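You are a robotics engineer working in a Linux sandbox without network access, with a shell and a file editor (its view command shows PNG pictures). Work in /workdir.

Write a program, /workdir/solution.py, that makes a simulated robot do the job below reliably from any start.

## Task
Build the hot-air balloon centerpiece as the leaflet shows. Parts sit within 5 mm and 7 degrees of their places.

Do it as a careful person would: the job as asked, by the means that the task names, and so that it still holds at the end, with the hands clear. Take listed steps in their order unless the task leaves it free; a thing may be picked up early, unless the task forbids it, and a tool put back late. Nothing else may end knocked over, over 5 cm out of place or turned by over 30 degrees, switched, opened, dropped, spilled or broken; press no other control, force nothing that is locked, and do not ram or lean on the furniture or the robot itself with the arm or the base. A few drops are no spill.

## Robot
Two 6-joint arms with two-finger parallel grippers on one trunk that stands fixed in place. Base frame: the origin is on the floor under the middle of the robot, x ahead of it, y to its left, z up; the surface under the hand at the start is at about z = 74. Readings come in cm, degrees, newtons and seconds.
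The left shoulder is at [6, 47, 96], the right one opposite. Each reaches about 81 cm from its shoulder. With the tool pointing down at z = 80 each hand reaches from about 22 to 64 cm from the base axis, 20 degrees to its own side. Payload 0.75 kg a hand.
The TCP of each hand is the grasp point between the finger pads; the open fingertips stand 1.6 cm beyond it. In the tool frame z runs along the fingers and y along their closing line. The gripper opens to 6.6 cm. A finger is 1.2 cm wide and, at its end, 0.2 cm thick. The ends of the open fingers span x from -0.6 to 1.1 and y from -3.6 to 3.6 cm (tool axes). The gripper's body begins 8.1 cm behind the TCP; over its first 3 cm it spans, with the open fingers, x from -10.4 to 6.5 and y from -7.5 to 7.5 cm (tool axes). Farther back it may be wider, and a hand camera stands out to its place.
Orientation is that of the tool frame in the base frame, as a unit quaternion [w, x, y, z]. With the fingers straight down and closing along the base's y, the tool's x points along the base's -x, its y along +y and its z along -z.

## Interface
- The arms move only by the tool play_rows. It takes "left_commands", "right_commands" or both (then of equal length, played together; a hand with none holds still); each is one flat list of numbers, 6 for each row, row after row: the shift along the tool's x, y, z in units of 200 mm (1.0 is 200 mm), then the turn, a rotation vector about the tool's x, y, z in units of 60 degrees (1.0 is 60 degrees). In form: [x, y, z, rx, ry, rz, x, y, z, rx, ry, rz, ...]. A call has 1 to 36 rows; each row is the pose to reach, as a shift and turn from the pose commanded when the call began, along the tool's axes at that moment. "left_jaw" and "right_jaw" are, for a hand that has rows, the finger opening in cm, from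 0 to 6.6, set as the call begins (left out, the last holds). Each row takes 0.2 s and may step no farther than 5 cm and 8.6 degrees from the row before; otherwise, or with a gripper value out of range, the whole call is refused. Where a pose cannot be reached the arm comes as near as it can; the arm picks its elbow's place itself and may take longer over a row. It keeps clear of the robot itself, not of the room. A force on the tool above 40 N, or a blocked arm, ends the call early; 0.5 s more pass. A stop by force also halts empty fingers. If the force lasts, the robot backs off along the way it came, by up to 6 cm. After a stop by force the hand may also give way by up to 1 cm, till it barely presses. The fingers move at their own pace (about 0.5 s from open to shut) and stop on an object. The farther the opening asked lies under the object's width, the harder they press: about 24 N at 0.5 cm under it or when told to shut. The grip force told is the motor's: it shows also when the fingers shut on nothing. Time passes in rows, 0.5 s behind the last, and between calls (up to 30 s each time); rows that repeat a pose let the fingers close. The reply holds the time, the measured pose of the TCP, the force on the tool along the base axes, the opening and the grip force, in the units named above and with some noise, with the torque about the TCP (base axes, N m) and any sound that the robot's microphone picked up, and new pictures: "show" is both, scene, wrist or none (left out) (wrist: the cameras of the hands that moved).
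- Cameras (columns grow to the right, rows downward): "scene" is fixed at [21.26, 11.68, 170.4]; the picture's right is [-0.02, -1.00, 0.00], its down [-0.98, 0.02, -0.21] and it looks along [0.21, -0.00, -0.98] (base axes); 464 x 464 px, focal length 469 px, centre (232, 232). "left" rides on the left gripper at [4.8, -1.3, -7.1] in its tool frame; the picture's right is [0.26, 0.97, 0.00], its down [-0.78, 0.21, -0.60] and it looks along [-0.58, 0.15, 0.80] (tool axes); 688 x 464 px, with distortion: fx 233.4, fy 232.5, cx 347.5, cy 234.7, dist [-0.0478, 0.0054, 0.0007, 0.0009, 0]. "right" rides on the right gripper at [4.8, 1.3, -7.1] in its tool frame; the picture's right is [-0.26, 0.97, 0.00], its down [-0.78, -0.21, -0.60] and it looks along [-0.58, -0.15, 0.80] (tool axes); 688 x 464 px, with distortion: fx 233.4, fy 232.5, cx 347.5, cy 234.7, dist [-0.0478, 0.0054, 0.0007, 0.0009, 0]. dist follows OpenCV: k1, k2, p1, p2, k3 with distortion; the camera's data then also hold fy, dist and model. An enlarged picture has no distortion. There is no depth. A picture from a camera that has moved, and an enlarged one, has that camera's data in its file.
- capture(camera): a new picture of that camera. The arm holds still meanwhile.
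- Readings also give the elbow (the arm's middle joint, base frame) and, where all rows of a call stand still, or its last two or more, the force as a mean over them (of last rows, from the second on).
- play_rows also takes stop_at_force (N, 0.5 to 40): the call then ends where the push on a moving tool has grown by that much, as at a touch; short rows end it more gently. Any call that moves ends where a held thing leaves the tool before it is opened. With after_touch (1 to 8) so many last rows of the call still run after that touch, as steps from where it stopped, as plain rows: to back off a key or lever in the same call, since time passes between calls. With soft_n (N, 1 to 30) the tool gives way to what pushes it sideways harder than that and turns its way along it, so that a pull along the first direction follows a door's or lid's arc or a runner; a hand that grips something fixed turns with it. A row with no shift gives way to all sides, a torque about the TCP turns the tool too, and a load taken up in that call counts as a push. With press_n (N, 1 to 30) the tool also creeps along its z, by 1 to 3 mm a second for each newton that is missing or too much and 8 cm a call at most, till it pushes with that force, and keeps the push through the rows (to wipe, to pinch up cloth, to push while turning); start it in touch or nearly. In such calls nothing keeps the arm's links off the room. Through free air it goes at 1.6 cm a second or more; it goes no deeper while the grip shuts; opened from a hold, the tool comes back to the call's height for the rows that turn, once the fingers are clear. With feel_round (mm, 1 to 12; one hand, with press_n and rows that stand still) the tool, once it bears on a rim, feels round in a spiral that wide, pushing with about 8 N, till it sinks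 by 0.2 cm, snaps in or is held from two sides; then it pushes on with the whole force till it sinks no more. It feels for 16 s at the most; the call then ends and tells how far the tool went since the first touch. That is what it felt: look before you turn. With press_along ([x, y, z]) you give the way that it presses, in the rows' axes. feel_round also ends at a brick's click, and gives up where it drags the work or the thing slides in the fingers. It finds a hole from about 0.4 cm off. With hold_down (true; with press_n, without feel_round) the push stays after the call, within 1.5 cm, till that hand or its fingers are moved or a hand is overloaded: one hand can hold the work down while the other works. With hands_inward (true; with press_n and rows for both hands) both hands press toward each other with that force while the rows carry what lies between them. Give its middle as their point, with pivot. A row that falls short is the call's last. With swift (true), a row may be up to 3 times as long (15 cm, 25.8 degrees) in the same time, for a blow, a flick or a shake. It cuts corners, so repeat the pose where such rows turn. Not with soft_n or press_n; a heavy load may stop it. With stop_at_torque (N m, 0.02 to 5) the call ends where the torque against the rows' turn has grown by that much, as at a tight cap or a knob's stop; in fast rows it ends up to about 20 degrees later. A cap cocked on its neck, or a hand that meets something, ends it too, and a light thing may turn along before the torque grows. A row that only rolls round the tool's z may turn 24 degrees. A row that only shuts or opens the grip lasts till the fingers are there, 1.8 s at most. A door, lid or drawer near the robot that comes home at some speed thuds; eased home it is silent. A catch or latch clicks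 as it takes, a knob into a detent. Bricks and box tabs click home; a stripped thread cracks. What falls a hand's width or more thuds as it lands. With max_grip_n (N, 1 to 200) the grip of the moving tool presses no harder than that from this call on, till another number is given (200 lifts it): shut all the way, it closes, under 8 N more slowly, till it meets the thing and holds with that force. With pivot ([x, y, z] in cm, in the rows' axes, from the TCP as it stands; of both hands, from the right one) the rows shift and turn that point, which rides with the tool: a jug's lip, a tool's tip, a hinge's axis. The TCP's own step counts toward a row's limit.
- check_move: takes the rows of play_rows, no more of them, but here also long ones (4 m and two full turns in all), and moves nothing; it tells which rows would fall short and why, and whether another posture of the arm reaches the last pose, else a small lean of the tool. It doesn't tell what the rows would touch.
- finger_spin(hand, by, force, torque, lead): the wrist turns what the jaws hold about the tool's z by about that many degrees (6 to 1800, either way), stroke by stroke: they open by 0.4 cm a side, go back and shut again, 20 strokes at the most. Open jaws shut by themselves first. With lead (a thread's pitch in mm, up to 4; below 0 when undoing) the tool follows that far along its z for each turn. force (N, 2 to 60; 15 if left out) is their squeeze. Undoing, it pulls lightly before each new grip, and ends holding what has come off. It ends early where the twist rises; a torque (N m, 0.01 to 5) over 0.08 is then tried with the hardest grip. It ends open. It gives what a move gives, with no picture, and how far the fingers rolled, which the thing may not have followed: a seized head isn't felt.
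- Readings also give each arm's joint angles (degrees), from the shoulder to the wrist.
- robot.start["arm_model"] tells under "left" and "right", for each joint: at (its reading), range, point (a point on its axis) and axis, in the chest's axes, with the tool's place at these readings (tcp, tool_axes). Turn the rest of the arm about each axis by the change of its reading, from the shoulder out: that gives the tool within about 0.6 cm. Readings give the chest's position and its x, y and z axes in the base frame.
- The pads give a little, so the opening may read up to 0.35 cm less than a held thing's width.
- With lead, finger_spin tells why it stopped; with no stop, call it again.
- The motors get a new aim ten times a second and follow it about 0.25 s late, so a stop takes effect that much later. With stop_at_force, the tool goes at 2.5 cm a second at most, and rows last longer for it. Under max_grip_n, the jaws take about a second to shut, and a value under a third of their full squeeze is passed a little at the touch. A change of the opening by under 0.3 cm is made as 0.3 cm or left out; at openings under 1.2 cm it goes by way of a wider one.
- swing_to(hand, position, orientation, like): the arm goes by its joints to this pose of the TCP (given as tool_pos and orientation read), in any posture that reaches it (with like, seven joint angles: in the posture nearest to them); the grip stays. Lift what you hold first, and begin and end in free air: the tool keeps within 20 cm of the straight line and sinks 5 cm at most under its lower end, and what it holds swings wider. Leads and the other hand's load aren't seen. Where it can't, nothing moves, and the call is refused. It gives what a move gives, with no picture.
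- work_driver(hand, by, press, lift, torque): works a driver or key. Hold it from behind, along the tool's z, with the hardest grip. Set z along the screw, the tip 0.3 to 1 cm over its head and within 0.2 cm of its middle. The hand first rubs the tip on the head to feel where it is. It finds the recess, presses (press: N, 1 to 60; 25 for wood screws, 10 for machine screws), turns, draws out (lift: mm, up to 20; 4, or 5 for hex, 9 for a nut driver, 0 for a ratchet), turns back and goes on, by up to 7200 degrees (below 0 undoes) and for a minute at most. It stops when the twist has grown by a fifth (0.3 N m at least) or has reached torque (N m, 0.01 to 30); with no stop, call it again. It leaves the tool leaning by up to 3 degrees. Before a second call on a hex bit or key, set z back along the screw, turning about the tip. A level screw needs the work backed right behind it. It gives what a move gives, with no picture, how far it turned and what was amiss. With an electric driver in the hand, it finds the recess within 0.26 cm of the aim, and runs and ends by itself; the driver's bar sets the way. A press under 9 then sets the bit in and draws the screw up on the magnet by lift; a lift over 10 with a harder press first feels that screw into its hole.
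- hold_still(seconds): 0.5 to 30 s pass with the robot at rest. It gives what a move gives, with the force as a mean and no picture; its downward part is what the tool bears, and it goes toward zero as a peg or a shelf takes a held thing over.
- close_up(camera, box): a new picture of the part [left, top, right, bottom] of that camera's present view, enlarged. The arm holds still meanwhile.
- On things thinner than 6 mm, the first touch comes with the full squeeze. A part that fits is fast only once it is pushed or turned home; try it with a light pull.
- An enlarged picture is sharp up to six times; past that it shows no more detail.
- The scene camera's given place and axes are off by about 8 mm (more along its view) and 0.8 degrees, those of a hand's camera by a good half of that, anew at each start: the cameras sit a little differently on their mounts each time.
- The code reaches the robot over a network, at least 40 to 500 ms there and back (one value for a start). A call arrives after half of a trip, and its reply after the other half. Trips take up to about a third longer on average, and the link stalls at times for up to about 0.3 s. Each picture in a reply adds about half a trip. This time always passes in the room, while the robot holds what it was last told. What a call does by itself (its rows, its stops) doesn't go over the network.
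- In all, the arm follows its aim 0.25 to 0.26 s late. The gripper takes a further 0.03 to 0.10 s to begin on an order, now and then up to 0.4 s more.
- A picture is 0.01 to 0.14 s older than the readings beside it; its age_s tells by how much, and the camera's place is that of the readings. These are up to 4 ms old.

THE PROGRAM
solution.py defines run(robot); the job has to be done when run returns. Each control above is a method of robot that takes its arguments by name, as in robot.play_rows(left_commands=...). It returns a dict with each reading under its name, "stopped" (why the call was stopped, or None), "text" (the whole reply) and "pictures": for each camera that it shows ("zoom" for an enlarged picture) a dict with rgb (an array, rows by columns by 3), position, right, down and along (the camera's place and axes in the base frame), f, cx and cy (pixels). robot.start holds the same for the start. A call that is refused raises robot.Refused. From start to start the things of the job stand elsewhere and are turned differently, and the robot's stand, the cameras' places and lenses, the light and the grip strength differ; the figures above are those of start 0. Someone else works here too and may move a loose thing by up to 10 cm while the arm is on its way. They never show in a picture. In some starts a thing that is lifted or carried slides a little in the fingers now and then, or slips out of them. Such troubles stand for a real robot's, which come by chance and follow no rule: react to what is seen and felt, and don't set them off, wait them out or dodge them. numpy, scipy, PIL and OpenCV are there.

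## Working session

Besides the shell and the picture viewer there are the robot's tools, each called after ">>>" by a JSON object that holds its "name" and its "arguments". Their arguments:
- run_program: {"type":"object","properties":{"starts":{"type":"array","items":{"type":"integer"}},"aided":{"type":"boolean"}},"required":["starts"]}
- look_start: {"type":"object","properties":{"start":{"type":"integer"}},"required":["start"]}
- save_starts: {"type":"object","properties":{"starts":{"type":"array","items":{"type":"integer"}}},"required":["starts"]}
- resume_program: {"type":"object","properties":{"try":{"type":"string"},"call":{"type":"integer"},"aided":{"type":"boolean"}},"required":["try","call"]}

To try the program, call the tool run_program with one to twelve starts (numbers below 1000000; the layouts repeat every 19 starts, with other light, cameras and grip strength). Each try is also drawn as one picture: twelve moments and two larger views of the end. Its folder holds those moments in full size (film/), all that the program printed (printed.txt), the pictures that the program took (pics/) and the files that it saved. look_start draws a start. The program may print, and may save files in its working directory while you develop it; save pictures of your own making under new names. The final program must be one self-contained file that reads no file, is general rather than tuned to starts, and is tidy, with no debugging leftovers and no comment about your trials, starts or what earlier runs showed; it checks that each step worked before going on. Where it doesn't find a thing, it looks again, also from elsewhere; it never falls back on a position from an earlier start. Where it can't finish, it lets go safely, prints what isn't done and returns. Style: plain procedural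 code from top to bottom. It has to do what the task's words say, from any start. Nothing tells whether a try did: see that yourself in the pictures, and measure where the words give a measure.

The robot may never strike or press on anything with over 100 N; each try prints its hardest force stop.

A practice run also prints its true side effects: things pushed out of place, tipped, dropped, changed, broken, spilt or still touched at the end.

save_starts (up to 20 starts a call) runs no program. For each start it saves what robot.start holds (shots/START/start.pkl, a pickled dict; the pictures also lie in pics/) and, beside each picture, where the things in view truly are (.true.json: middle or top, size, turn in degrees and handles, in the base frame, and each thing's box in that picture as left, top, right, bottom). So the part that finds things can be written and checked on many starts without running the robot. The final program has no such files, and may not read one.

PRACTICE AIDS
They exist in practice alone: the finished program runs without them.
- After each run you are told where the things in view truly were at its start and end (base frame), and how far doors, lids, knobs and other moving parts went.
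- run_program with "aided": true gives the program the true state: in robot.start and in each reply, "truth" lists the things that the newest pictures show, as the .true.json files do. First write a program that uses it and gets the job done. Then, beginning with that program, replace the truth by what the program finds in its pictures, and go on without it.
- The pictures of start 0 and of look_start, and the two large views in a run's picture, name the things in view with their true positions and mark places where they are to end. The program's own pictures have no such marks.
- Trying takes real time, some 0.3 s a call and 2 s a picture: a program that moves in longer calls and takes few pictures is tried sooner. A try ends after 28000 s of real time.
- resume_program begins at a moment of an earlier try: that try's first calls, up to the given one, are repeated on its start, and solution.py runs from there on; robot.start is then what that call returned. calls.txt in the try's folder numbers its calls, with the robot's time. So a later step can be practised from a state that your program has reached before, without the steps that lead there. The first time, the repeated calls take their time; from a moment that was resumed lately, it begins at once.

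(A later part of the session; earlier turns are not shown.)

```bash
cd /workdir; cat src/35_room* src/50_parts*
```

```text
# ---------------------------------------------------------------- keeping clear
# The arms are covered with balls (x, y, z, radius). A thing is covered with upright blocks
# (middle, half sizes, corner radius) in its own frame.

FINGER_BALLS = np.array([(0.3 + way * x, y, z, r) for way in (1, -1) for x, y, z, r in [
    (0.28, 0.15, 1.3, 0.28), (0.45, 0.33, 0.7, 0.38), (0.65, 0.55, -0.1, 0.52), (0.85, 0.85, -1.2, 0.75),
    (1.15, 1.25, -2.7, 1.05), (1.55, 1.7, -4.8, 1.45), (1.5, 1.8, -7.0, 1.6)]])
BODY_BALLS = np.array([(x, y, -9.8, 2.1) for x in (-1.3, 1.3) for y in (-6, -3, 0, 3, 6)] + [
    (4.9, -1.2, -8.0, 1.7), (4.9, 1.2, -8.0, 1.7), (-4.5, 0, -11, 2.9), (-8, -1.2, -11, 2.9), (-8, 1.2, -11, 2.9),
    (-6, 0, -14.5, 3.0), (-10, 0, -13.5, 3.3), (0, 0, -13.5, 4.0), (0, 0, -17, 4.0), (0, 0, -20.5, 4.0)])


def hand_balls(gap):
    finger = FINGER_BALLS + (0, gap / 2, 0, 0)
    return np.vstack([finger, finger * (1, -1, 1, 1), BODY_BALLS])


def surface(blocks):
    """Points all over some blocks."""
    a = np.arange(12) * np.pi / 6 + np.pi / 4
    return np.array([(*(block[:2] + np.sign(way) * (block[3:5] - block[6]) + way * block[6]), z)
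                     for block in blocks for way in np.c_[np.cos(a), np.sin(a)]
                     for z in block[2] + block[5] * np.linspace(-1, 1, int(block[5]) + 2)])


def outline(thing, T=None):
    return apply(thing["pose"] if T is None else T, thing["surface"])


def moved_balls(T, balls):
    return np.c_[apply(T, balls[:, :3]), balls[:, 3]]


def arm_balls(arm, q, gap, load=None):
    T, a = true_tool(arm, q), np.radians(q * arm["signs"])
    wrist = apply(T, (0, 0, -arm["links"][2]))
    elbow = arm["shoulder"] + about("z", a[0]) @ about("y", a[1] + arm["bend"])[:, 2] * arm["links"][0]
    links = np.vstack([np.linspace(wrist, elbow, 7)[1:], np.linspace(elbow, arm["shoulder"], 5)[1:-1]])
    own = hand_balls(gap) if load is None else np.vstack([hand_balls(gap), load])
    return np.vstack([moved_balls(T, own), np.c_[links, [4.5, 3.5, 3.5, 4.5, 6, 6, 5.5, 5.5, 5.5]]])


def distances(things, points):
    """How far points lie from the nearest of these things; below zero is inside."""
    least = np.full(points.shape[:-1], 99.0)
    for thing in things:
        blocks = thing["blocks"]
        out = np.abs(apply(inv(thing["pose"]), points)[..., None, :] - blocks[:, :3]) - blocks[:, 3:6]
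        flat = out[..., :2] + blocks[:, 6:]
        out = np.stack([norm(np.maximum(flat, 0)) + np.minimum(flat.max(-1), 0) - blocks[:, 6], out[..., 2]], -1)
        least = np.minimum(least, (norm(np.maximum(out, 0)) + np.minimum(out.max(-1), 0)).min(-1))
    return least


def known(job):
    return [thing for thing in job["things"].values() if thing["pose"] is not None]


def standing(job, *but):
    """The things that no hand holds."""
    skip = [arm["load"] for arm in job["arms"].values()] + list(but)
    return [thing for thing in known(job) if not any(thing is other for other in skip)]


def other_arm(job, arm):
    return job["arms"][SIDES[arm["side"] == SIDES[0]]]


def load_balls(arm):
    return np.insert(outline(arm["load"], arm["grip"]), 3, 0.2, axis=1) if arm["load"] else None


def claimed_balls(arm):
    """The balls of an arm where it is, and in the postures that it is about to take."""
    return np.vstack([arm_balls(arm, q, arm["gap"]) for q in [arm["q"]] + arm["ahead"]])


def room(job, arm, postures, gap=None, but=(), laden=True):
    """For each posture, how far the arm and its load keep from everything else."""
    load = load_balls(arm) if laden else None
    balls = np.array([arm_balls(arm, q, arm["gap"] if gap is None else gap, load) for q in postures])
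    least = (distances(standing(job, *but) + job["room"], balls[..., :3]) - balls[..., 3]).min(1)
    other = other_arm(job, arm)
    theirs = np.vstack([claimed_balls(other), arm_balls(other, other["q"], other["gap"], load_balls(other))])
    apart = (cdist(balls[..., :3].reshape(-1, 3), theirs[:, :3]) - theirs[:, 3]).min(1).reshape(len(balls), -1)
    return np.minimum(least, (apart - balls[..., 3]).min(1) - 1.5)


def in_sight(eye, points, balls, things):
    """Which of the points the eye sees past these balls and things."""
    rays, length = unit(points - eye), norm(points - eye)
    balls = balls[norm(balls[:, :3] - eye) > balls[:, 3] + 0.3]
    along = np.clip(rays @ (balls[:, :3] - eye).T, 0, length[:, None] - 0.3)
    free = (norm(eye + rays[:, None] * along[..., None] - balls[:, :3]) > balls[:, 3]).all(1)
    back = np.minimum(np.cumsum(np.linspace(0.3, 0.8, 36)), length[:, None])
    return free & (distances(things, points[:, None] - rays[:, None] * back[..., None]) > -0.03).all(1)


def all_balls(job):
    return np.vstack([arm_balls(arm, arm["q"], arm["gap"]) for arm in job["arms"].values()])


def in_steps(corners, size):
    """A way through joint space in steps of at most this many degrees, easing in and out of each leg."""
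    path = []
    for a, b in zip(corners, corners[1:]):
        count = int(np.abs((b - a) * (1, 1, 1, 0.6, 0.6, 0.4)).max() / size * 1.3) + 1
        along = np.arange(1, count + 1) / count
        path += [a + (b - a) * s for s in along - np.sin(2 * np.pi * along) / (8 * np.pi)]
    return path


def travel(job, arm, goal, **options):
    """Goes to a posture by the simplest way that keeps clear. Tells whether it got there."""
    start, gap = arm["q"], max(arm["gap"], options.get(arm["side"] + "_jaw", 0))
    ends = room(job, arm, [start, goal], gap)
    heights = (0, 3, 6, 10, 15, 21)
    far = norm((forward(arm, goal) - forward(arm, start))[:2, 3]) > 4
    rise, fall = (far * max(0, TABLE + 5.5 - arm_balls(arm, q, gap, load_balls(arm))[:, 2].min()) for q in (start, goal))
    ways = sorted(((up, down, back) for up in heights for down in heights for back in (0, 10, 20)),
                  key=lambda way: way[0] + way[1] + 1.5 * way[2])
    best = (-9.0, None)
    for up, down, back in ways:
        corners = [start, joints_for(arm, lifted(tool(arm), rise + up)),
                   joints_for(arm, lifted(true_tool(arm, goal), fall + down)), goal]
        if back:
            T = true_tool(arm, (corners[1] + corners[2]) / 2)
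            corners.insert(2, joints_for(arm, nudged(T, back * unit((arm["shoulder"] - T[:3, 3]) * (1, 1, 0)))))
        if min(ease(arm, q) for q in corners[1:-1]) < min(0, ease(arm, start) - 0.1):
            continue
        corners = [start] + [b for a, b in zip(corners, corners[1:-1]) if np.abs(b - a).max() > 0.1] + [goal]
        path = in_steps(corners, 2.0)
        places = np.array([forward(arm, q)[:3, 3] for q in path])
        wanted = np.min([ends[0] + 0.3 * norm(places - forward(arm, start)[:3, 3]) - 0.2, 2.0 + 0 * places[:, 0],
                         ends[1] + 0.3 * norm(places - places[-1]) - 0.2], 0)
        best = max(best, ((room(job, arm, path, gap) - wanted).min(), corners), key=lambda each: each[0])
        if best[0] >= 0:
            break
    if best[0] < -0.7:
        return False
    return not follow(job, arm, in_steps(best[1], 2.5 if arm["load"] else 4.0), **options)


def bearing(arm, place):
    return np.degrees(np.arctan2(place[1] - arm["shoulder"][1], place[0] - arm["shoulder"][0]))


def pointing(place, heading, slant=0.0, roll=0.0):
    """A frame whose z points down, slanted toward a heading, and whose x points away from that heading."""
    T = pose(place)
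    T[:3, :3] = about("z", np.radians(heading)) @ about("y", np.radians(180 - slant)) @ about("z", np.radians(roll))
    return T


def aim_camera(job, arm, points, heading, slant, distance, roll=0.0, but=()):
    """Brings a hand's camera to where it sees some points well, as near the asked viewpoint as can be."""
    middle, camera = (points.min(0) + points.max(0)) / 2, camera_on_tool(arm)
    options = sorted((abs(turn) / 30 + abs(lean) / 12 + (far - 1) * 4 + abs(spin) / 60 + aside / 60, turn, lean, far, spin, aside)
                     for turn in (0, 15, -15, 30, -30, 50, -50, 75, -75) for lean in (0, 10, -10, 22, 36)
                     for far in (1, 1.25, 1.6) for spin in (0, 30, -30, 60, -60, 90, -90, 180) for aside in (9, 20, 33))
    theirs, rated = claimed_balls(other_arm(job, arm)), []
    for cost, turn, lean, far, spin, aside in options:
        if len(rated) > 3 and cost > min(rated, key=lambda each: each[0])[0]:
            break
        T = pointing(middle, heading + turn, slant + lean, roll + spin) @ pose((0, 0, -distance * far), (0, aside, 0))
        T = T @ pose(-camera[:3, 3])
        q = joints_for(arm, T)
        if ease(arm, q) < 3 or room(job, arm, [q])[0] < 2.0:
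            continue
        local = apply(inv(T @ camera), points)
        framed = (np.abs(local[:, :2]) < local[:, 2:] * (1.2, 0.85)).all(1)
        seen = in_sight((T @ camera)[:3, 3], points, np.vstack([theirs, arm_balls(arm, q, arm["gap"])]), standing(job, *but))
        rated.append((cost + 10 * (1 - np.mean(framed & seen)) + abs(q[3]) / 90 + abs(q[5]) / 180, q))
    return any(travel(job, arm, q) for _, q in sorted(rated, key=lambda each: each[0])[:4])

# ---------------------------------------------------------------- the parts and their stands
# Each has its origin in the middle of its lower end. The basket's porch points along its -y.

CORNERS = np.array([(1, -1, 0), (-1, -1, 0), (1, 1, 0), (-1, 1, 0)])
STRAWS = ["straw 1", "straw 2", "straw 3", "straw 4"]
STOCK = {"board": ("sign stand", pose((2.8, 0, 0.7))), "star": ("sign stand", pose((-3.8, 0, 0.6))),
         **{name: ("straw stand", pose(corner * 2.6 + 0.6 * UP)) for name, corner in zip(STRAWS, CORNERS)}}
LOOSE = ("basket", "cup", "collar")

# The leaflet's steps: the part, its host, its pose on the host, and how deep it goes in.
STEPS = [("board", "basket", pose((0, -6.5, 0.5)), 1.1), ("cup", "basket", pose((0, 0, 2.2)), 1.8),
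         *[(name, "basket", pose(corner * 2.8 + UP), 3.0) for name, corner in zip(STRAWS, CORNERS)],
         ("collar", "basket", pose((0, 0, 9.7)), 0.9), ("balloon", "collar", pose((0, 0, 0.5)), 1.3),
         ("star", "balloon", pose((0, 0, 11.6)), 1.6)]

BASKET_EDGES = np.vstack(
    [rectangle((0, 0, 4), (4.1, 4.1), WOOD, (10, 10), 0.5), ring((0, 0, 4), 2.04, LIGHT, 28, -1),
     polygon([(-3, -5, 1.6), (-3, -7.8, 1.6), (3, -7.8, 1.6), (3, -5, 1.6)], WOOD, (6, 10, 6, 0)),
     rectangle((0, -6.5, 1.6), (1.12, 0.22), LIGHT, (6, 2), 0.08, -1)]
    + [ring(corner * 2.8 + 4 * UP, 0.52, LIGHT, 12, -1) for corner in CORNERS])
BASKET_SHAPE = {"pose": np.eye(4), "blocks": np.array([(0, 0, 2, 4.1, 4.1, 2, 0.4)])}
COLLAR_TOP = np.vstack([rectangle((0, 0, 1.8), (4, 4), LIGHT, (12, 12), 0.9), ring((0, 0, 1.8), 1.94, LIGHT, 28, -1)])
COLLAR_LOW = rectangle((0, 0, 0.9), (4, 4), ANY, (8, 8), 0.9)
BALLOON_HEIGHTS = np.array([1.3, 2, 3, 4, 5, 6, 7, 8, 9, 10, 10.6, 11.2, 11.5])
BALLOON_RADII = np.array([2.2, 2.3, 2.94, 3.53, 4.17, 4.61, 4.85, 4.78, 4.52, 3.93, 3.3, 2.3, 1.3])
KNOB_SHAPE = {"pose": np.eye(4), "blocks": np.array([(0, 0, 12.3, 1.2, 1.2, 1.0, 1.2)])}


def board_edges():
    angles = np.radians([0, 3, 6, 10, 15, 20, 25, 30, 35, 40, 45, 50, 55, 60, 65, 70, 75, 80, 84, 87, 90])
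    radii = np.array([2.7, 2.545, 2.445, 2.38, 2.39, 2.5, 2.68, 2.91, 3.07, 3.17, 3.18])
    quarter = np.r_[radii, radii[-2::-1]][:, None] * np.c_[np.cos(angles), 0 * angles, np.sin(angles)]
    half = np.vstack([[(0.93, 0, -3.7), (1.1, 0, -3.53), (1.1, 0, -2.7)], quarter[13:0:-1] * (1, 1, -1), quarter])
    counts = [0, 3, 0] + [1] * (len(half) - 4)
    return polygon(np.vstack([half, half[-2::-1] * (-1, 1, 1)]) + 3.7 * UP, -LIGHT, counts + counts[::-1] + [8])


def star_edges():
    """The star's outline, and the ribs across its thickness at the tips and notches."""
    a, radii = np.radians(90 + 36 * np.arange(10)), np.tile([1.905, 0.955], 5)
    corners = np.c_[radii * np.cos(a), 0 * a, 3.69 + radii * np.sin(a)]
    ribs = [line(corner - (0, 0.3, 0), corner + (0, 0.3, 0), ANY, 3) for corner in corners]
    return polygon(corners, YELLOW, [4] * 10), np.vstack(ribs)


def in_star(points):
    x, y, z = np.moveaxis(points - 3.69 * UP, -1, 0)
    a = np.abs(wrap(np.arctan2(x, z), 0.4 * np.pi))
    return (np.abs(y) < 0.345) & (np.hypot(x, z) * (np.cos(a) + 2.017 * np.sin(a)) < 1.87)


def balloon_seams():
    """The seams between the red and white stripes, and the paper's outward direction at each point."""
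    heights = np.r_[np.linspace(1.6, 10, 15), np.linspace(10.3, 11.35, 5)]
    below, above = (np.interp(heights + d, BALLOON_HEIGHTS, BALLOON_RADII) for d in (-0.1, 0.1))
    radii, flare = (below + above)[:, None] / 2, (above - below)[:, None] / 0.2
    ways = [about("z", np.radians(30 + 30 * k))[:, 0] for k in range(12)]
    seams = [edge_rows(way * radii + heights[:, None] * UP, -(-1) ** k * unit(way * flare + UP), RED)
             for k, way in enumerate(ways)]
    return np.vstack(seams), np.vstack([unit(way - flare * UP) for way in ways])


BOARD_EDGES, (STAR_EDGES, STAR_RIBS), (SEAMS, SEAM_NORMALS) = board_edges(), star_edges(), balloon_seams()


def basket_model(eye):
    return only(BASKET_EDGES, in_sight(eye, BASKET_EDGES[:, :3], np.zeros((0, 4)), [BASKET_SHAPE]))


def cup_model(eye):
    heights, rim = np.linspace(0.3, 3.1, 8), ring((0, 0, 3.4), 2.19, YELLOW, 32)
    near = facing(eye, rim) > 0.25
    return np.vstack([only(rim, ~near), only(ring((0, 0, 3.4), 2.12, -YELLOW, 32), near),
                      only(ring((0, 0, 2.86), 2.01, -YELLOW, 32), 0.5 * ~near),
                      flanks(eye, heights, 1.7 + 0.14 * heights, YELLOW),
                      only(low_rim(eye, ring((0, 0, 0), 1.7, ANY, 30), 0.14), 0.3)])


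def collar_model(eye):
    return np.vstack([top_rim(eye, COLLAR_TOP), only(low_rim(eye, COLLAR_LOW), 0.5)])


def straw_model(eye):
    return np.vstack([flanks(eye, np.linspace(0.2, 9.4, 24), 0.5, ANY), low_rim(eye, ring((0, 0, 0), 0.5, ANY, 24)),
                      only(ring((0, 0, 9.6), 0.43, ANY, 20), eye[2] > 11)])


def board_model(eye):
    return plate(eye, BOARD_EDGES, 0.2)


def star_model(eye):
    peg = np.vstack([flanks(eye, np.linspace(0.4, 2, 8), 0.3, ANY), low_rim(eye, ring((0, 0, 0.03), 0.17, ANY, 8))])
    edges = np.vstack([plate(eye, STAR_EDGES, 0.35), only(STAR_RIBS, 0.6), only(peg, abs(unit(eye)[2]) < 0.9)])
    rays = edges[:, None, :3] + unit(eye - edges[:, None, :3]) * np.linspace(0.1, 4, 32)[:, None]
    return only(edges, ~in_star(rays).any(1))


def balloon_model(eye):
    seams = only(SEAMS, (unit(eye - SEAMS[:, :3]) * SEAM_NORMALS).sum(1) > 0.3)
    seams = only(seams, in_sight(eye, SEAMS[:, :3], np.zeros((0, 4)), [KNOB_SHAPE]))
    rim, steep = ring((0, 0, 13.15), 1.09, ANY, 28), unit(eye - 13.2 * UP)[2]
    knob = np.vstack([only(rim, facing(eye, rim) * steep < 0), flanks(eye, np.linspace(12, 12.9, 4), 1.09, ANY),
                      only(ring((0, 0, 13.14), 0.32, LIGHT, 16, -1), steep > 0.75)])
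    neck = np.vstack([flanks(eye, np.linspace(0.4, 1.0, 4), 1.9, ANY), low_rim(eye, ring((0, 0, 0), 1.7, ANY, 32))])
    return np.vstack([seams, only(knob, steep > -0.3), only(neck, unit(eye)[2] < 0.55)])


def stand_model(half, height, parts):
    """The model of a stand with the parts that it holds, each a model and its pose on the stand."""
    rim = rectangle((0, 0, height), half, WOOD, [int(6 + 3 * size) for size in half], 0.4)

    def model(eye):
        edges = np.vstack([rim] + [placed(part(apply(inv(T), eye)), T) for part, T in parts])
        return only(edges, np.where(edges[:, 2] == height, 1, 0.5 * (edges[:, 2] > height + 0.2)))
    return model


def grips(point, turns, pitches, width, opening, short=0.0):
    """Ways to grip a thing: the tool's frame, the width between the fingers, and their opening before.
    The fingertips meet at a point, or short of it, and close along the thing's y turned about its z."""
    return [(pose(turn=(0, 0, turn)) @ pose(point, (0, 180 - pitch * way, 0)) @ pose(turn=(0, 0, flip))
             @ pose((-0.3, 0, -1.55 - short)), width, opening)
            for turn in turns for pitch in pitches for way in (1, -1)[:1 + bool(pitch)] for flip in (0, 180)]


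# What is known of each kind of thing:
#   model, slack        its edges, and by how many cm the thing may differ from them
#   blocks              the room that it takes
#   period, flip        the turn about its z, and any other move, after which it looks the same
#   tint, shade, spot   its red and blue against green, and whether it is lighter than the table, on a ring that
#                       has an inner radius and no longer on one that has an outer radius, both at some height
#   span                how far from such a spot its origin may be
#   perch, rest         how high above the table it stands at the start, and how it is laid on the table
#   grips, force, soft  how it is gripped and how hard, and its own width there if it gives way
#   lean, leans         how far it leans as it enters its host, and toward which bearings it may lean
#   sweep, dip          how far aside of the opening it begins, and how far its lower edge then hangs down
#   watched             whether the other hand's camera helps to put it in
#   doubt               how far off it may be when it is the host
USUAL = dict(slack=0.0, flip=None, shade=0, span=1.2, perch=0.0, rest=np.eye(4), force=20, soft=0,
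             lean=0, leans=(0,), sweep=0, dip=0, watched=True, doubt=(0.3, 0.3, 0.15, 0.4, 0.4, 1.5))
KINDS = {
    "basket": dict(
        model=basket_model, blocks=[(0, 0, 2, 4.1, 4.1, 2, 0.4), (0, -5.95, 0.8, 3, 1.85, 0.8, 0.1)], period=360,
        tint=(0.33, -0.53), spot=(3.0, 6.5, 4), force=30,
        grips=grips((0, 3.07, 2.7), (0, 90, 180, 270), (0, 12, 24), 2.05, 4.0)),
    "board": dict(
        model=board_model, blocks=[(0, 0, 3.7, 2.6, 0.2, 2.7, 0), (0, 0, 0.5, 1.1, 0.2, 0.5, 0)], period=360,
        flip=pose(turn=(0, 0, 180)), tint=(0, 0), spot=(1.9, 4.0, 0), rest=pose((0, 3.2, 0.2), (90, 0, 0)),
        grips=grips((0, 0, 3.95), (0,), (0, 15, 30, 45, 70, 100, 130, 160), 0.3, 2.2)
        + grips((0, 0, 5.3), (90,), (50, 62, 75, 90, 110), 4.9, 6.6, 0.15)
        + grips((0, 0, 2.1), (90,), (70, 90, 110), 4.9, 6.6, 0.15) + grips((0, 0, 0.45), (90,), (90, 115), 2.2, 3.8, 0.15),
        lean=18, leans=(50, 130, 230, 310), sweep=0.42, dip=0.24),
    "cup": dict(
        model=cup_model, slack=0.07, blocks=[(0, 0, 2.5, 2.2, 2.2, 0.9, 2.2), (0, 0, 0.8, 1.9, 1.9, 0.8, 1.9)],
        period=20, tint=(0.03, -0.07), shade=1, spot=(1.0, 3.0, 3.2), force=10, watched=False,
        grips=grips((0, 0, 2.4), (0,), (0, 15, 30, 45), 4.2, 6.6) + grips((0, 0, 2.6), (0,), (60, 90), 4.2, 6.6)
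        + grips((0, 0, 1.3), (0,), (135,), 3.8, 6.6)),
    "straw": dict(
        model=straw_model, blocks=[(0, 0, 4.8, 0.5, 0.5, 4.8, 0.5)], period=20, flip=pose((0, 0, 9.6), (0, 180, 0)),
        tint=(-0.6, 0.7), spot=(0.3, 2.0, 0), rest=pose((-4.8, 0, 0.5), (0, 90, 0)),
        grips=grips((0, 0, 7.55), (0,), (0, 15, 30, 45), 0.9, 2.6) + grips((0, 0, 7.55), (0,), (60,), 0.9, 2.6, -0.1)
        + grips((0, 0, 8.6), (0,), (75, 90, 110), 0.9, 2.4, -0.2) + grips((0, 0, 4.8), (0,), (70, 90), 0.9, 2.4, -0.2),
        lean=18, leans=range(0, 360, 30), sweep=0.3, dip=0.15),
    "collar": dict(
        model=collar_model, blocks=[(0, 0, 1.35, 4, 4, 0.45, 0.9)], period=90, tint=(0.03, -0.07), shade=1,
        spot=(3.0, 6.0, 1.8), grips=grips((0, 2.97, 0.6), (0,), (0, 15, 30, 45), 2.05, 4.0), force=25,
        doubt=(0.3, 0.3, 0.2, 1, 1, 2)),
    "balloon": dict(
        model=balloon_model, slack=0.05, period=60, tint=(1.15, -0.13), spot=(3.0, 7.0, 10), span=2.8, perch=0.7,
        blocks=[(0, 0, z, r, r, half, r) for z, r, half in [
            (0.65, 1.9, 0.65), (2.15, 2.6, 0.85), (4, 3.9, 1), (7.5, 4.9, 2.5), (10.4, 3.7, 0.4), (11.1, 2.6, 0.3),
            (12.3, 1.1, 0.9)]],
        grips=grips((0, 0, 11.85), (0, 20, 40), (0, 15, 30), 1.8, 4.2) + grips((0, 0, 12.3), (0, 20, 40), (50, 75, 100), 1.8, 4.2)
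        + grips((0, 0, 0.9), (0, 20, 40), (120, 150), 3.5, 5.6),
        force=6, soft=2.2, lean=8, leans=range(0, 360, 30), sweep=0.3, dip=0.24, doubt=(0.3, 0.3, 0.3, 1.5, 1.5, 3)),
    "star": dict(
        model=star_model, blocks=[(0, 0, 3.9, 1.8, 0.35, 1.7, 0), (0, 0, 1.1, 0.3, 0.3, 1.1, 0.3)], period=180,
        tint=(0.3, -1.2), spot=(0.6, 2.6, 0), rest=pose((0, 2.8, 0.35), (90, 0, 0)),
        grips=grips((0, 0, 3.35), (0,), (0, 15, 30, 45, 70, 100), 0.62, 2.4)
        + grips((0, 0, 2.7), (90,), (60, 75, 90, 110), 2.1, 4.4, 0.1) + grips((0, 0, 1.0), (90,), (90, 115), 0.6, 2.4, 0.1)),
    "straw stand": dict(
        model=stand_model((4.5, 4.5), 2.7, [(straw_model, STOCK[name][1]) for name in STRAWS]),
        blocks=[(0, 0, 1.35, 4.5, 4.5, 1.35, 0.3)], period=90, tint=(0.22, -0.28), spot=(3.4, 7.0, 2.7), span=2.5),
    "sign stand": dict(
        model=stand_model((6.5, 2.0), 1.7, [(board_model, STOCK["board"][1]), (star_model, STOCK["star"][1])]),
        blocks=[(0, 0, 0.85, 6.5, 2.0, 0.85, 0.3)], period=360, tint=(0.22, -0.28), spot=(1.3, 7.0, 1.7), span=4.5),
    "balloon stand": dict(blocks=[(0, 0, 0.3, 4.9, 4.9, 1, 4.9)]),
}


def make_thing(name):
    kind = "straw" if name in STRAWS else name
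    host, seat = STOCK.get(name, (None, None))
    blocks = np.array(KINDS[kind]["blocks"], float)
    return {**USUAL, **KINDS[kind], "name": name, "kind": kind, "blocks": blocks, "surface": surface(blocks),
            "pose": None, "host": host, "seat": seat, "series": None, "from above": None, "dropped": False}
```

```bash
cd /workdir; cat src/80_handle*
```

```text
# ---------------------------------------------------------------- picking and setting down

IN_HAND = np.array([0.25, 0.08, 0.25, 1.5, 4, 2])
FINGERTIPS = pose((0.3, 0, 1.0))


def along(job, arm, poses, free=True, step=0.5, **options):
    """Moves the tool through poses in straight lines. Tells why it was stopped, if it was."""
    path, last = [], tool(arm)
    for T in poses:
        leg = step_to(last, T)
        count = int(max(norm(leg[:3]) / step, norm(leg[3:]) / min(4, 20 * step))) + 1
        path += [joints_for(arm, nudged(last, leg * (k + 1) / count)) for k in range(count)]
        last = T
    return follow(job, arm, path, free, **options)


def settle(job, arm, T, point, within, tries):
    """Goes to a pose again and again, till a point that rides with the tool is that near its place."""
    for _ in range(tries):
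        if along(job, arm, [T]):
            return False
        if norm((apply(tool(arm), point) - apply(T, point)) * (1, 1, 0.5)) < within:
            break
    return True


def set_jaw(job, arm, opening, force=None):
    options = {arm["side"] + "_jaw": opening, **({"max_grip_n": force} if force else {})}
    play(job, arm, [backward(arm, arm["command"])] * (10 if force else 4), **options)


def twins(thing, T):
    """The poses in which a thing looks the same as at T."""
    return [T @ pose(turn=(0, 0, angle)) for angle in np.arange(0, 360, thing["period"])]


def easiest(job, arm, thing, grip, options):
    """Of some (cost, pose) of a thing, the one at which the arm grips it best, with room for the open hand."""
    frame, _, opening = grip
    rated = []
    for cost, T in options:
        if (T @ frame)[2, 2] < 0:
            postures = [joints_for(arm, each @ frame @ pose((0, 0, -back))) for each, back in ((T, 0), (T, 4), (lifted(T, 4), 0))]
            margin, q = min(ease(arm, q) for q in postures), postures[0]
            if margin > 1:
                rated.append((cost + max(0, 25 - margin) ** 2 / 200 + abs(q[5]) / 120 + abs(q[3]) / 60, postures, T))
    best = (np.inf, None)
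    for cost, postures, T in sorted(rated, key=lambda each: each[0]):
        if cost >= best[0]:
            break
        clear = room(job, arm, postures, opening, [thing], False).min()
        if clear > -0.15:
            best = min(best, (cost + 2 * max(0, 1 - clear) ** 2, T), key=lambda each: each[0])
    return best


def plan_carry(job, thing, start, goals, failed=()):
    """The best arm, grip, start and goal for taking a thing from a pose to one of some (cost, pose), or None.
    What has failed in earlier plans counts against an arm and a grip."""
    flipped = [] if thing["host"] or thing["flip"] is None else [start @ thing["flip"]]
    starts = [(0, T) for each in [start] + flipped for T in twins(thing, each)]
    goals = [(cost, T) for cost, goal in goals for T in twins(thing, goal)]
    best = (np.inf, None)
    for grip in thing["grips"]:
        slant = np.degrees(np.arccos(np.clip(-grip[0][2, 2], -1, 1)))
        for arm in job["arms"].values():
            awkward = slant / 40 + (slant > 46) + sum(0.5 + 2 * (plan[1] is grip) for plan in failed if plan[0] is arm)
            if awkward < best[0]:
                first, here = easiest(job, arm, thing, grip, starts)
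                second, there = easiest(job, arm, thing, grip, goals if first < best[0] else [])
                best = min(best, (first + second + awkward, (arm, grip, here, there)), key=lambda each: each[0])
    return best[1]


def holds(arm):
    return abs(arm["gap"] - arm["width"]) < 0.2 + 0.2 * arm["width"]


def pictures_of(job, arm, thing, host, watcher):
    points = np.vstack([outline(each) for each in (thing, host) if each])
    views = [zoom(job, arm, points, 0.8)]
    if watcher:
        views.append(dict(zoom(job, watcher, points, 0.8), drift=np.array([0.2, 0.2, 0.2, 0.3, 0.3, 0.3])))
    return views


def see_load(job, arm, host=None, watcher=None):
    """Looks how a thing lies in the fingers, and where its host is. Tells whether both were seen."""
    thing, guess = arm["load"], host
    set_pose(job, thing, tool(arm) @ arm["grip"])
    views = pictures_of(job, arm, thing, host, watcher)
    squash = max(0.01, 0.9 * (1 - arm["gap"] / thing["soft"])) if thing["soft"] else 0
    for doubt, tries in ((1, 8), (3, 30)):
        bodies = [body(thing, IN_HAND * doubt, tool(arm) @ FINGERTIPS, squash)]
        bodies += [body(guess, np.array(host["doubt"]) * (doubt, doubt, 1, doubt, doubt, doubt))] if host else []
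        fit(job, views, bodies, tries)
        if min(each["share"] for each in bodies) > 0.58:
            break
        if host and bodies[1]["share"] < 0.58:
            guess = dict(host, pose=search(views[-1], host, host["pose"], 2.5, (-8, -4, 0, 4, 8)))
    for each, which in zip(bodies, (thing, host)):
        if each["share"] > 0.45:
            set_pose(job, which, each["found"])
    arm["grip"] = inv(tool(arm)) @ thing["pose"]
    return min(each["share"] for each in bodies) > 0.45


def drawn_back(T):
    return [T @ pose((0, 0, -2.5)), lifted(T @ pose((0, 0, -4)), 1)]


def let_go(job, arm):
    """Opens the fingers without strain in the arm, and draws them back. Notes if they had lost the load."""
    thing = arm["load"]
    thing["dropped"] = not holds(arm)
    follow(job, arm, [arm["q"]], False)
    set_jaw(job, arm, arm["opening"])
    set_pose(job, thing, tool(arm) @ arm["grip"])
    arm["load"] = None
    along(job, arm, drawn_back(tool(arm)), step=0.7)


def approach(job, arm, thing, grip):
    """Brings the open fingers to a thing by sight. Tells whether they are round it."""
    frame, back, fingertips = grip[0], pose((0, 0, -4)), FINGERTIPS[:3, 3]
    for _ in range(3):
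        planned = thing["pose"]
        there = travel(job, arm, joints_for(arm, planned @ frame @ back), **{arm["side"] + "_jaw": arm["opening"]})
        if not there or not look(job, arm, thing, 2.0):
            return False
        moved = step_to(planned, thing["pose"])
        if norm(moved[:3]) < 1.2 and norm(moved[3:]) < 8:
            break
        if easiest(job, arm, thing, grip, [(0, thing["pose"])])[1] is None:
            return False
    T = thing["pose"] @ frame
    settle(job, arm, T @ pose((0, 0, -2.6)), fingertips, 0.15, 3)
    there = settle(job, arm, T, fingertips, 0.12, 4) and look(job, arm, thing, 0.5)
    if there and norm(step_to(thing["pose"] @ frame, tool(arm))[:3]) < 0.6:
        return True
    along(job, arm, [T @ back])
    return False


def pick(job, arm, thing, grip):
    """Grips a thing and lifts it. Round a flat thing, the fingertips shut along the table.
    Tells whether the hand holds it."""
    _, arm["width"], arm["opening"] = grip
    if not approach(job, arm, thing, grip):
        return False
    heights = outline(thing)[:, 2]
    if np.ptp(heights) < 0.9:
        balls = arm_balls(arm, arm["q"], arm["gap"])
        along(job, arm, [lifted(tool(arm), heights.min() - 0.3 - (balls[:, 2] - balls[:, 3]).min())], False, 0.1)
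    set_jaw(job, arm, 0, thing["force"])
    arm["load"], arm["grip"] = thing, inv(tool(arm)) @ thing["pose"]
    if holds(arm):
        thing["series"] = thing["host"] = None
        along(job, arm, [lifted(tool(arm), 4.0)], False, 0.4)
    if not holds(arm):
        let_go(job, arm)
    return bool(arm["load"])


def gap_between(thing, T, others):
    """How far a thing at T keeps from others, seen from above."""
    levels = np.array([0.4, 1.3, 3, 7])[:, None, None] * UP + TABLE * UP
    middles = np.array([outline(other).mean(0) for other in others])
    return min(distances(others, outline(thing, T) * (1, 1, 0) + levels).min(),
               distances([dict(thing, pose=T)], middles * (1, 1, 0) + levels).min())


def free_places(thing, others, near, yaws, rest, count=32):
    """Some (cost, pose) in which a thing can rest on the table away from others, the nearest to a place first."""
    spots = sorted((norm(np.array([x, y]) - near[:2]) / 10, x, y) for x in range(30, 52, 2) for y in range(-26, 32, 2))
    places = ((cost, pose((x, y, TABLE), (0, 0, yaw)) @ rest) for cost, x, y in spots for yaw in yaws)
    return list(islice(((cost, T) for cost, T in places if gap_between(thing, T, others) > 3.5), count))


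def righted(thing, angle):
    """How a thing would rest on the origin if it were turned toward upright by up to some degrees."""
    T = thing["pose"]
    T = nudged(T, np.r_[0, 0, 0, unit(np.cross(T[:3, 2], UP)) * min(angle, tilt_of(T))])
    points = outline(thing, T)
    return nudged(T, -np.r_[points[:, :2].mean(0), points[:, 2].min()])


def plan_detour(job, thing, goals, failed):
    """A plan for laying a thing down where a hand can take it on to its goal, or at least in the open."""
    others, yaws = standing(job, thing), range(0, 360, 45)
    places = free_places(thing, others, (38, 0), yaws, thing["rest"], 300)
    stops = list(islice((stop for stop in places if plan_carry(job, thing, stop[1], goals)), 16))
    plan = plan_carry(job, thing, thing["pose"], stops, failed)
    for angle in (90, 45, 0):
        stops = free_places(thing, others, (38, 0), yaws, righted(thing, angle))
        plan = plan or plan_carry(job, thing, thing["pose"], stops, failed)
    return plan


def take(job, thing, goals):
    """Picks a thing up for one of some (cost, pose); if no hand can take it there, it is first laid down
    elsewhere. Gives the arm that holds it and the pose chosen."""
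    failed = []
    for _ in range(10):
        job["before"] = whole_table(job)
        fence(job)
        direct = plan_carry(job, thing, thing["pose"], goals, failed)
        plan = direct or plan_detour(job, thing, goals, failed)
        if not plan:
            raise Stuck("no hand can take the " + thing["kind"] + " to its place")
        arm, grip, start, goal = plan
        set_pose(job, thing, start)
        if not pick(job, arm, thing, grip):
            failed.append(plan)
        elif direct:
            return arm, goal
        else:
            set_down(job, arm, goal)
        if thing["dropped"] or not look(job, arm, thing):
            locate(job, thing)
    raise Stuck("I cannot pick up the " + thing["kind"])


def carry(job, arm, T):
    """Takes the load to a pose in free air. Tells whether it is there and still held."""
    return travel(job, arm, joints_for(arm, T @ inv(arm["grip"]))) and holds(arm)


def set_down(job, arm, goal=None):
    """Rests the load on the table and lets go: at a goal, or else on the nearest free place in reach."""
    thing, T = arm["load"], goal
    if (goal is None or not carry(job, arm, lifted(goal, 2))) and holds(arm):
        held = tool(arm) @ arm["grip"]
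        yaws = yaw_of(held) + np.arange(0, 360, 45)
        for rest in (thing["rest"], np.eye(4)):
            for _, place in free_places(thing, standing(job), held[:3, 3], yaws, rest):
                postures = [joints_for(arm, lifted(place, height) @ inv(arm["grip"])) for height in (0, 2)]
                fits = min(ease(arm, q) for q in postures) > 1 and room(job, arm, postures, laden=False).min() > -0.15
                if T is goal and holds(arm) and fits and carry(job, arm, lifted(place, 2)):
                    T = place
        T = held if T is goal else T
    if holds(arm):
        see_load(job, arm)
        along(job, arm, [lifted(T, height) @ inv(arm["grip"]) for height in (1.0, -0.25)], False, 0.25)
    let_go(job, arm)


def place_basket(job):
    """Stands the basket where both hands reach it, with its porch to the right hand. Clears that place first."""
    basket, *others = (job["things"][name] for name in LOOSE)
    for _ in range(7):
        review(job)
        spots = []
        for x in (33, 34.5, 36):
            for y in np.arange(-4, 7, 1.5):
                T = pose((x, y, TABLE), (0, 0, bearing(job["arms"]["right"], (x, y)) - 90))
                if gap_between(basket, T, standing(job, basket, *others)) > 4:
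                    blocking = [thing for thing in others if gap_between(basket, T, [thing]) < 2]
                    spots.append((np.hypot(x - 34.5, y - 2) + 6 * len(blocking), T, blocking))
        if not spots:
            return
        _, T, blocking = min(spots, key=lambda spot: spot[0])
        off = step_to(T, basket["pose"])
        if blocking:
            thing = blocking[0]
            obstacles = standing(job, thing) + [dict(basket, pose=T)]
            goals = free_places(thing, obstacles, thing["pose"][:3, 3], [yaw_of(thing["pose"])], np.eye(4))[:8]
        elif norm(off[:3]) > 1.5 or norm(off[3:]) > 10:
            thing = basket
            goals = [(4 * bool(turn) + abs(turn) / 30, turned(T, turn)) for turn in range(-150, 181, 30)
                     if gap_between(basket, turned(T, turn), standing(job, basket)) > 1]
        else:
            return
        set_down(job, *take(job, thing, goals))
        locate(job, thing)
```

```bash
cd /workdir; cat src/85_insert* src/90_main*
```

```text
# ---------------------------------------------------------------- joining the parts

def tool_for(arm, mouth, way, aside, height, lean=0.0):
    """The tool's pose when the load's lower end is aside and above an opening, and its top leans the same way."""
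    return mouth @ pose(way * aside + height * UP, np.cross(UP, way) * lean) @ inv(arm["grip"])


def tip_at(arm, mouth):
    """Where the load's lower end is, in the axes of an opening."""
    return apply(inv(mouth) @ tool(arm), arm["grip"][:3, 3])


def lean_ways(job, arm, host, mouth):
    """The ways in which the load may lean, in the axes of the opening, best first."""
    thing, rated = arm["load"], []
    for way in [about("z", np.radians(angle))[:, 0] for angle in thing["leans"]]:
        postures = [joints_for(arm, tool_for(arm, mouth, way, -0.3, height, thing["lean"])) for height in (0, 2.5)]
        clear = min(room(job, arm, postures, but=[host]).min(), room(job, arm, postures, laden=False).min(), 1.0)
        homeward = mouth[:3, :3] @ way @ unit(arm["shoulder"] - mouth[:3, 3])
        margin = min(25, *[ease(arm, q) for q in postures])
        rated.append((clear + 0.3 * homeward + margin / 15 - 3 * (margin < 0), way))
    rated.sort(key=lambda each: -each[0])
    return [way for merit, way in rated[:3] if merit > rated[0][0] - 0.6]


def post_watcher(job, arm, host, mouth, way, depth):
    """Brings the other hand's camera to where it sees an opening from the side, clear of the holding hand's way."""
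    thing, watcher = arm["load"], other_arm(job, arm)
    if not thing["watched"]:
        return None
    leaning, upright, seated = (tool_for(arm, mouth, way, 0, *at) for at in ((0, thing["lean"]), (2.5, 0), (-depth, 0)))
    arm["ahead"] = [joints_for(arm, T) for T in (leaning, upright, seated, drawn_back(seated)[-1])]
    corners = CORNERS * min(1.5, thing["surface"][:, 0].max() + 0.1)
    points = apply(mouth, np.vstack([corners + 0.3 * UP, corners + 2.7 * UP]))
    distance = 13 + np.ptp(outline(thing)[:, 2]) * 0.5
    posted = aim_camera(job, watcher, points, bearing(watcher, mouth[:3, 3]), 62, distance, 0, [thing, host])
    arm["ahead"] = []
    if not posted:
        park(job, watcher)
    return watcher if posted else None


def enter(job, arm, host, lip, way, watcher, bias):
    """Brings the load's lower end into an opening: a leaning part dips an edge in, sweeps it against the
    far wall and straightens. Tells whether it is in, or gives None if part or host was lost from sight."""
    lean, sweep, dip = (arm["load"][key] for key in ("lean", "sweep", "dip"))
    for _ in range(5):
        if not holds(arm) or not see_load(job, arm, host, watcher):
            return None
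        mouth, tip = host["pose"] @ lip, arm["grip"][:3, 3]
        off = tip_at(arm, mouth) + way * sweep - (0.35 + dip) * UP
        if norm(off[:2]) < 0.35 and abs(off[2]) < 0.6:
            break
        settle(job, arm, tool_for(arm, mouth, way, -sweep, 0.6 + dip, lean), tip, 0.15, 3)
    settle(job, arm, tool_for(arm, mouth, way, -sweep, 0.3 + dip, lean), tip, 0.07, 8)
    path = [(-0.7 * sweep, 0, lean), (0.36, -0.3, lean), (0.27, -0.45, lean / 2), (0.06, -0.85, 0)] if lean else [(0, -0.7)]
    along(job, arm, [tool_for(arm, mouth @ pose(bias), way, *corner) for corner in path], False, 0.1)
    seen = holds(arm) and see_load(job, arm, host, watcher)
    x, y, z = tip_at(arm, host["pose"] @ lip)
    return bool(seen and z < -0.3 and np.hypot(x, y) < 0.4)


def lower(job, arm, host, lip, depth, watcher):
    """Lets the load down its opening in short steps, so that little strain builds up if it sticks.
    Tells whether it got deep enough to be let go."""
    for _ in range(int(depth / 0.6) + 2):
        x, y, z = tip_at(arm, host["pose"] @ lip)
        if z > 0.15 - depth:
            T = host["pose"] @ lip @ pose((x / 2, y / 2, max(z - 0.7, -depth - 0.15)))
            along(job, arm, [T @ inv(arm["grip"])], False, 0.2)
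            if tip_at(arm, host["pose"] @ lip)[2] > z - 0.1:
                break
    if depth > 2 and holds(arm):
        see_load(job, arm, host, watcher)
    return bool(holds(arm) and tip_at(arm, host["pose"] @ lip)[2] < -0.5 * depth)


def insert(job, arm, host, seat, depth):
    """Puts the held part into its host and lets go. Tells whether it got that far."""
    thing, lip = arm["load"], seat @ pose(depth * UP)
    for attempt in range(4):
        park(job, other_arm(job, arm))
        ways = lean_ways(job, arm, host, host["pose"] @ lip)
        way = ways[attempt % len(ways)]
        if not carry(job, arm, tool_for(arm, host["pose"] @ lip, way, 0, 2.5, thing["lean"]) @ arm["grip"]):
            return False
        watcher = post_watcher(job, arm, host, host["pose"] @ lip, way, depth)
        bias = np.zeros(3)
        for _ in range(3):
            inside = enter(job, arm, host, lip, way, watcher, bias)
            if inside and lower(job, arm, host, lip, depth, watcher):
                let_go(job, arm)
                return True
            if not holds(arm):
                return False
            miss = tip_at(arm, host["pose"] @ lip)
            bias = np.clip(bias - 0.5 * miss * (1, 1, 0) - 0.14 * UP * (miss @ way > -0.15), -0.3, 0.3)
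            along(job, arm, [lifted(tool(arm), 2.5 - miss[2])], False, 0.25)
            if inside is None:
                along(job, arm, [lifted(tool(arm), 2.0)])
                locate(job, host)
                break
    return False


def inspect(job, arm, thing, host, seat):
    """Looks from the side whether a part sits on its host as it should."""
    released = thing["pose"]
    park(job, other_arm(job, arm))
    for turn, slant in ((0, 50), (45, 40), (-45, 40)):
        points = outline(thing, host["pose"] @ seat)
        distance = 14 + np.ptp(points[:, 2]) * 0.6
        if not aim_camera(job, arm, points, bearing(arm, points[0]) + turn, slant, distance, 0, [thing, host]):
            continue
        views = pictures_of(job, arm, thing, host, None)
        pairs = [[body(dict(thing, pose=T), (0.3, 0.3, 0.3, 2, 2, 3)), body(host, host["doubt"])]
                 for T in (host["pose"] @ seat, released)]
        for bodies in pairs:
            fit(job, views, bodies, 8)
        part, base = max(pairs, key=lambda bodies: bodies[0]["share"] + bodies[1]["share"])
        if min(part["share"], base["share"]) > 0.55:
            set_pose(job, host, base["found"])
            set_pose(job, thing, part["found"])
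            off = min((step_to(T, part["found"]) for T in twins(thing, base["found"] @ seat)), key=lambda step: abs(step[5]))
            if norm(off[:2]) < 0.7 and abs(off[2]) < 0.42 and norm(off[3:5]) < 5 and (thing["period"] <= 20 or abs(off[5]) < 5):
                return True
    return False


def join(job, name, host_name, seat, depth):
    """Does one step of the leaflet. The part is turned square to the basket, whatever its host's turn."""
    thing, host = job["things"][name], job["things"][host_name]
    for _ in range(5):
        review(job)
        squared = pose(turn=(0, 0, yaw_of(job["things"]["basket"]["pose"]) - yaw_of(host["pose"]))) @ seat
        planned = host["pose"]
        arm, goal = take(job, thing, [(0, planned @ squared)])
        if insert(job, arm, host, inv(planned) @ goal, depth):
            if inspect(job, arm, thing, host, squared):
                thing["host"], thing["seat"] = host_name, inv(host["pose"]) @ thing["pose"]
                return
        else:
            set_down(job, arm)
        locate(job, thing)
    raise Stuck("the " + thing["kind"] + " does not go into its place")


# ---------------------------------------------------------------- the job

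def begin(robot):
    names = ["basket", *[step[0] for step in STEPS], "straw stand", "sign stand", "balloon stand"]
    unseen = np.array([(40, 0, 0, 40, 100, 16, 0), (-20, 0, 0, 20, 70, 10, 0)])
    job = {"robot": robot, "arms": {side: make_arm(robot.start, side) for side in SIDES},
           "things": {name: make_thing(name) for name in names}, "room": [{"pose": pose((20, 0, TABLE)), "blocks": unseen}],
           "lenses": robot.start["pictures"], "fixes": [], "scene error": np.zeros(3)}
    for side, arm in job["arms"].items():
        take_readings(arm, robot.start)
        arm["command"] = forward(arm, arm["q"])
        arm["camera"] = inv(arm["command"]) @ camera_pose(robot.start["pictures"][side])
    return job


def prepare(job):
    survey(job)
    place_basket(job)
    for arm in job["arms"].values():
        study(job, arm, job["things"]["basket"],
              [(0, 15, 18, 0), (0, 10, 17, 80), (0, 10, 17, -80), (40, 35, 17, 0), (-40, 35, 17, 0), (0, 60, 17, 0)])
    place_basket(job)


def stand_back(job):
    """Looks at the whole piece from both sides. Gives the names of the parts that seem to be out of place."""
    things, views = [job["things"][name] for name in ["basket"] + [step[0] for step in STEPS]], []
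    points = np.vstack([outline(thing) for thing in things])[::8]
    park_both(job)
    for arm in job["arms"].values():
        if aim_camera(job, arm, points, bearing(arm, points[0]), 66, 33, 0, things):
            views.append(dict(zoom(job, arm, points), drift=np.array([0.3, 0.3, 0.3, 0.3, 0.3, 0.3])))
    bodies = [body(thing, (0.15, 0.15, 0.1, 0.5, 0.5, 1)) for thing in things]
    if not views:
        return []
    fit(job, views, bodies, 4)
    return [each["thing"]["name"] for each in bodies if each["in view"] > 0.3 and each["share"] < 0.35]


def finish(job):
    """Checks the whole piece once more. The board and the star, which nothing covers, can be put in again."""
    doubtful = stand_back(job)
    for name, host, seat, depth in STEPS:
        thing = job["things"][name]
        if name in doubtful and not inspect(job, nearest_arm(job, thing["pose"][:3, 3]), thing, job["things"][host], thing["seat"]):
            thing["host"] = None
            if name in ("board", "star"):
                locate(job, thing)
                join(job, name, host, seat, depth)
    if doubtful:
        park_both(job)


def run(robot):
    job = begin(robot)
    try:
        prepare(job)
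        for step in STEPS:
            join(job, *step)
        finish(job)
    except (Stuck, robot.Refused) as trouble:
        print("I have to stop:", trouble)
        for arm in job["arms"].values():
            if arm["load"]:
                set_down(job, arm)
        park_both(job)
    undone = [name for name, host, _, _ in STEPS if job["things"][name]["host"] != host]
    print("Not in place: " + ", ".join(undone) if undone else "The centerpiece is built.")
```

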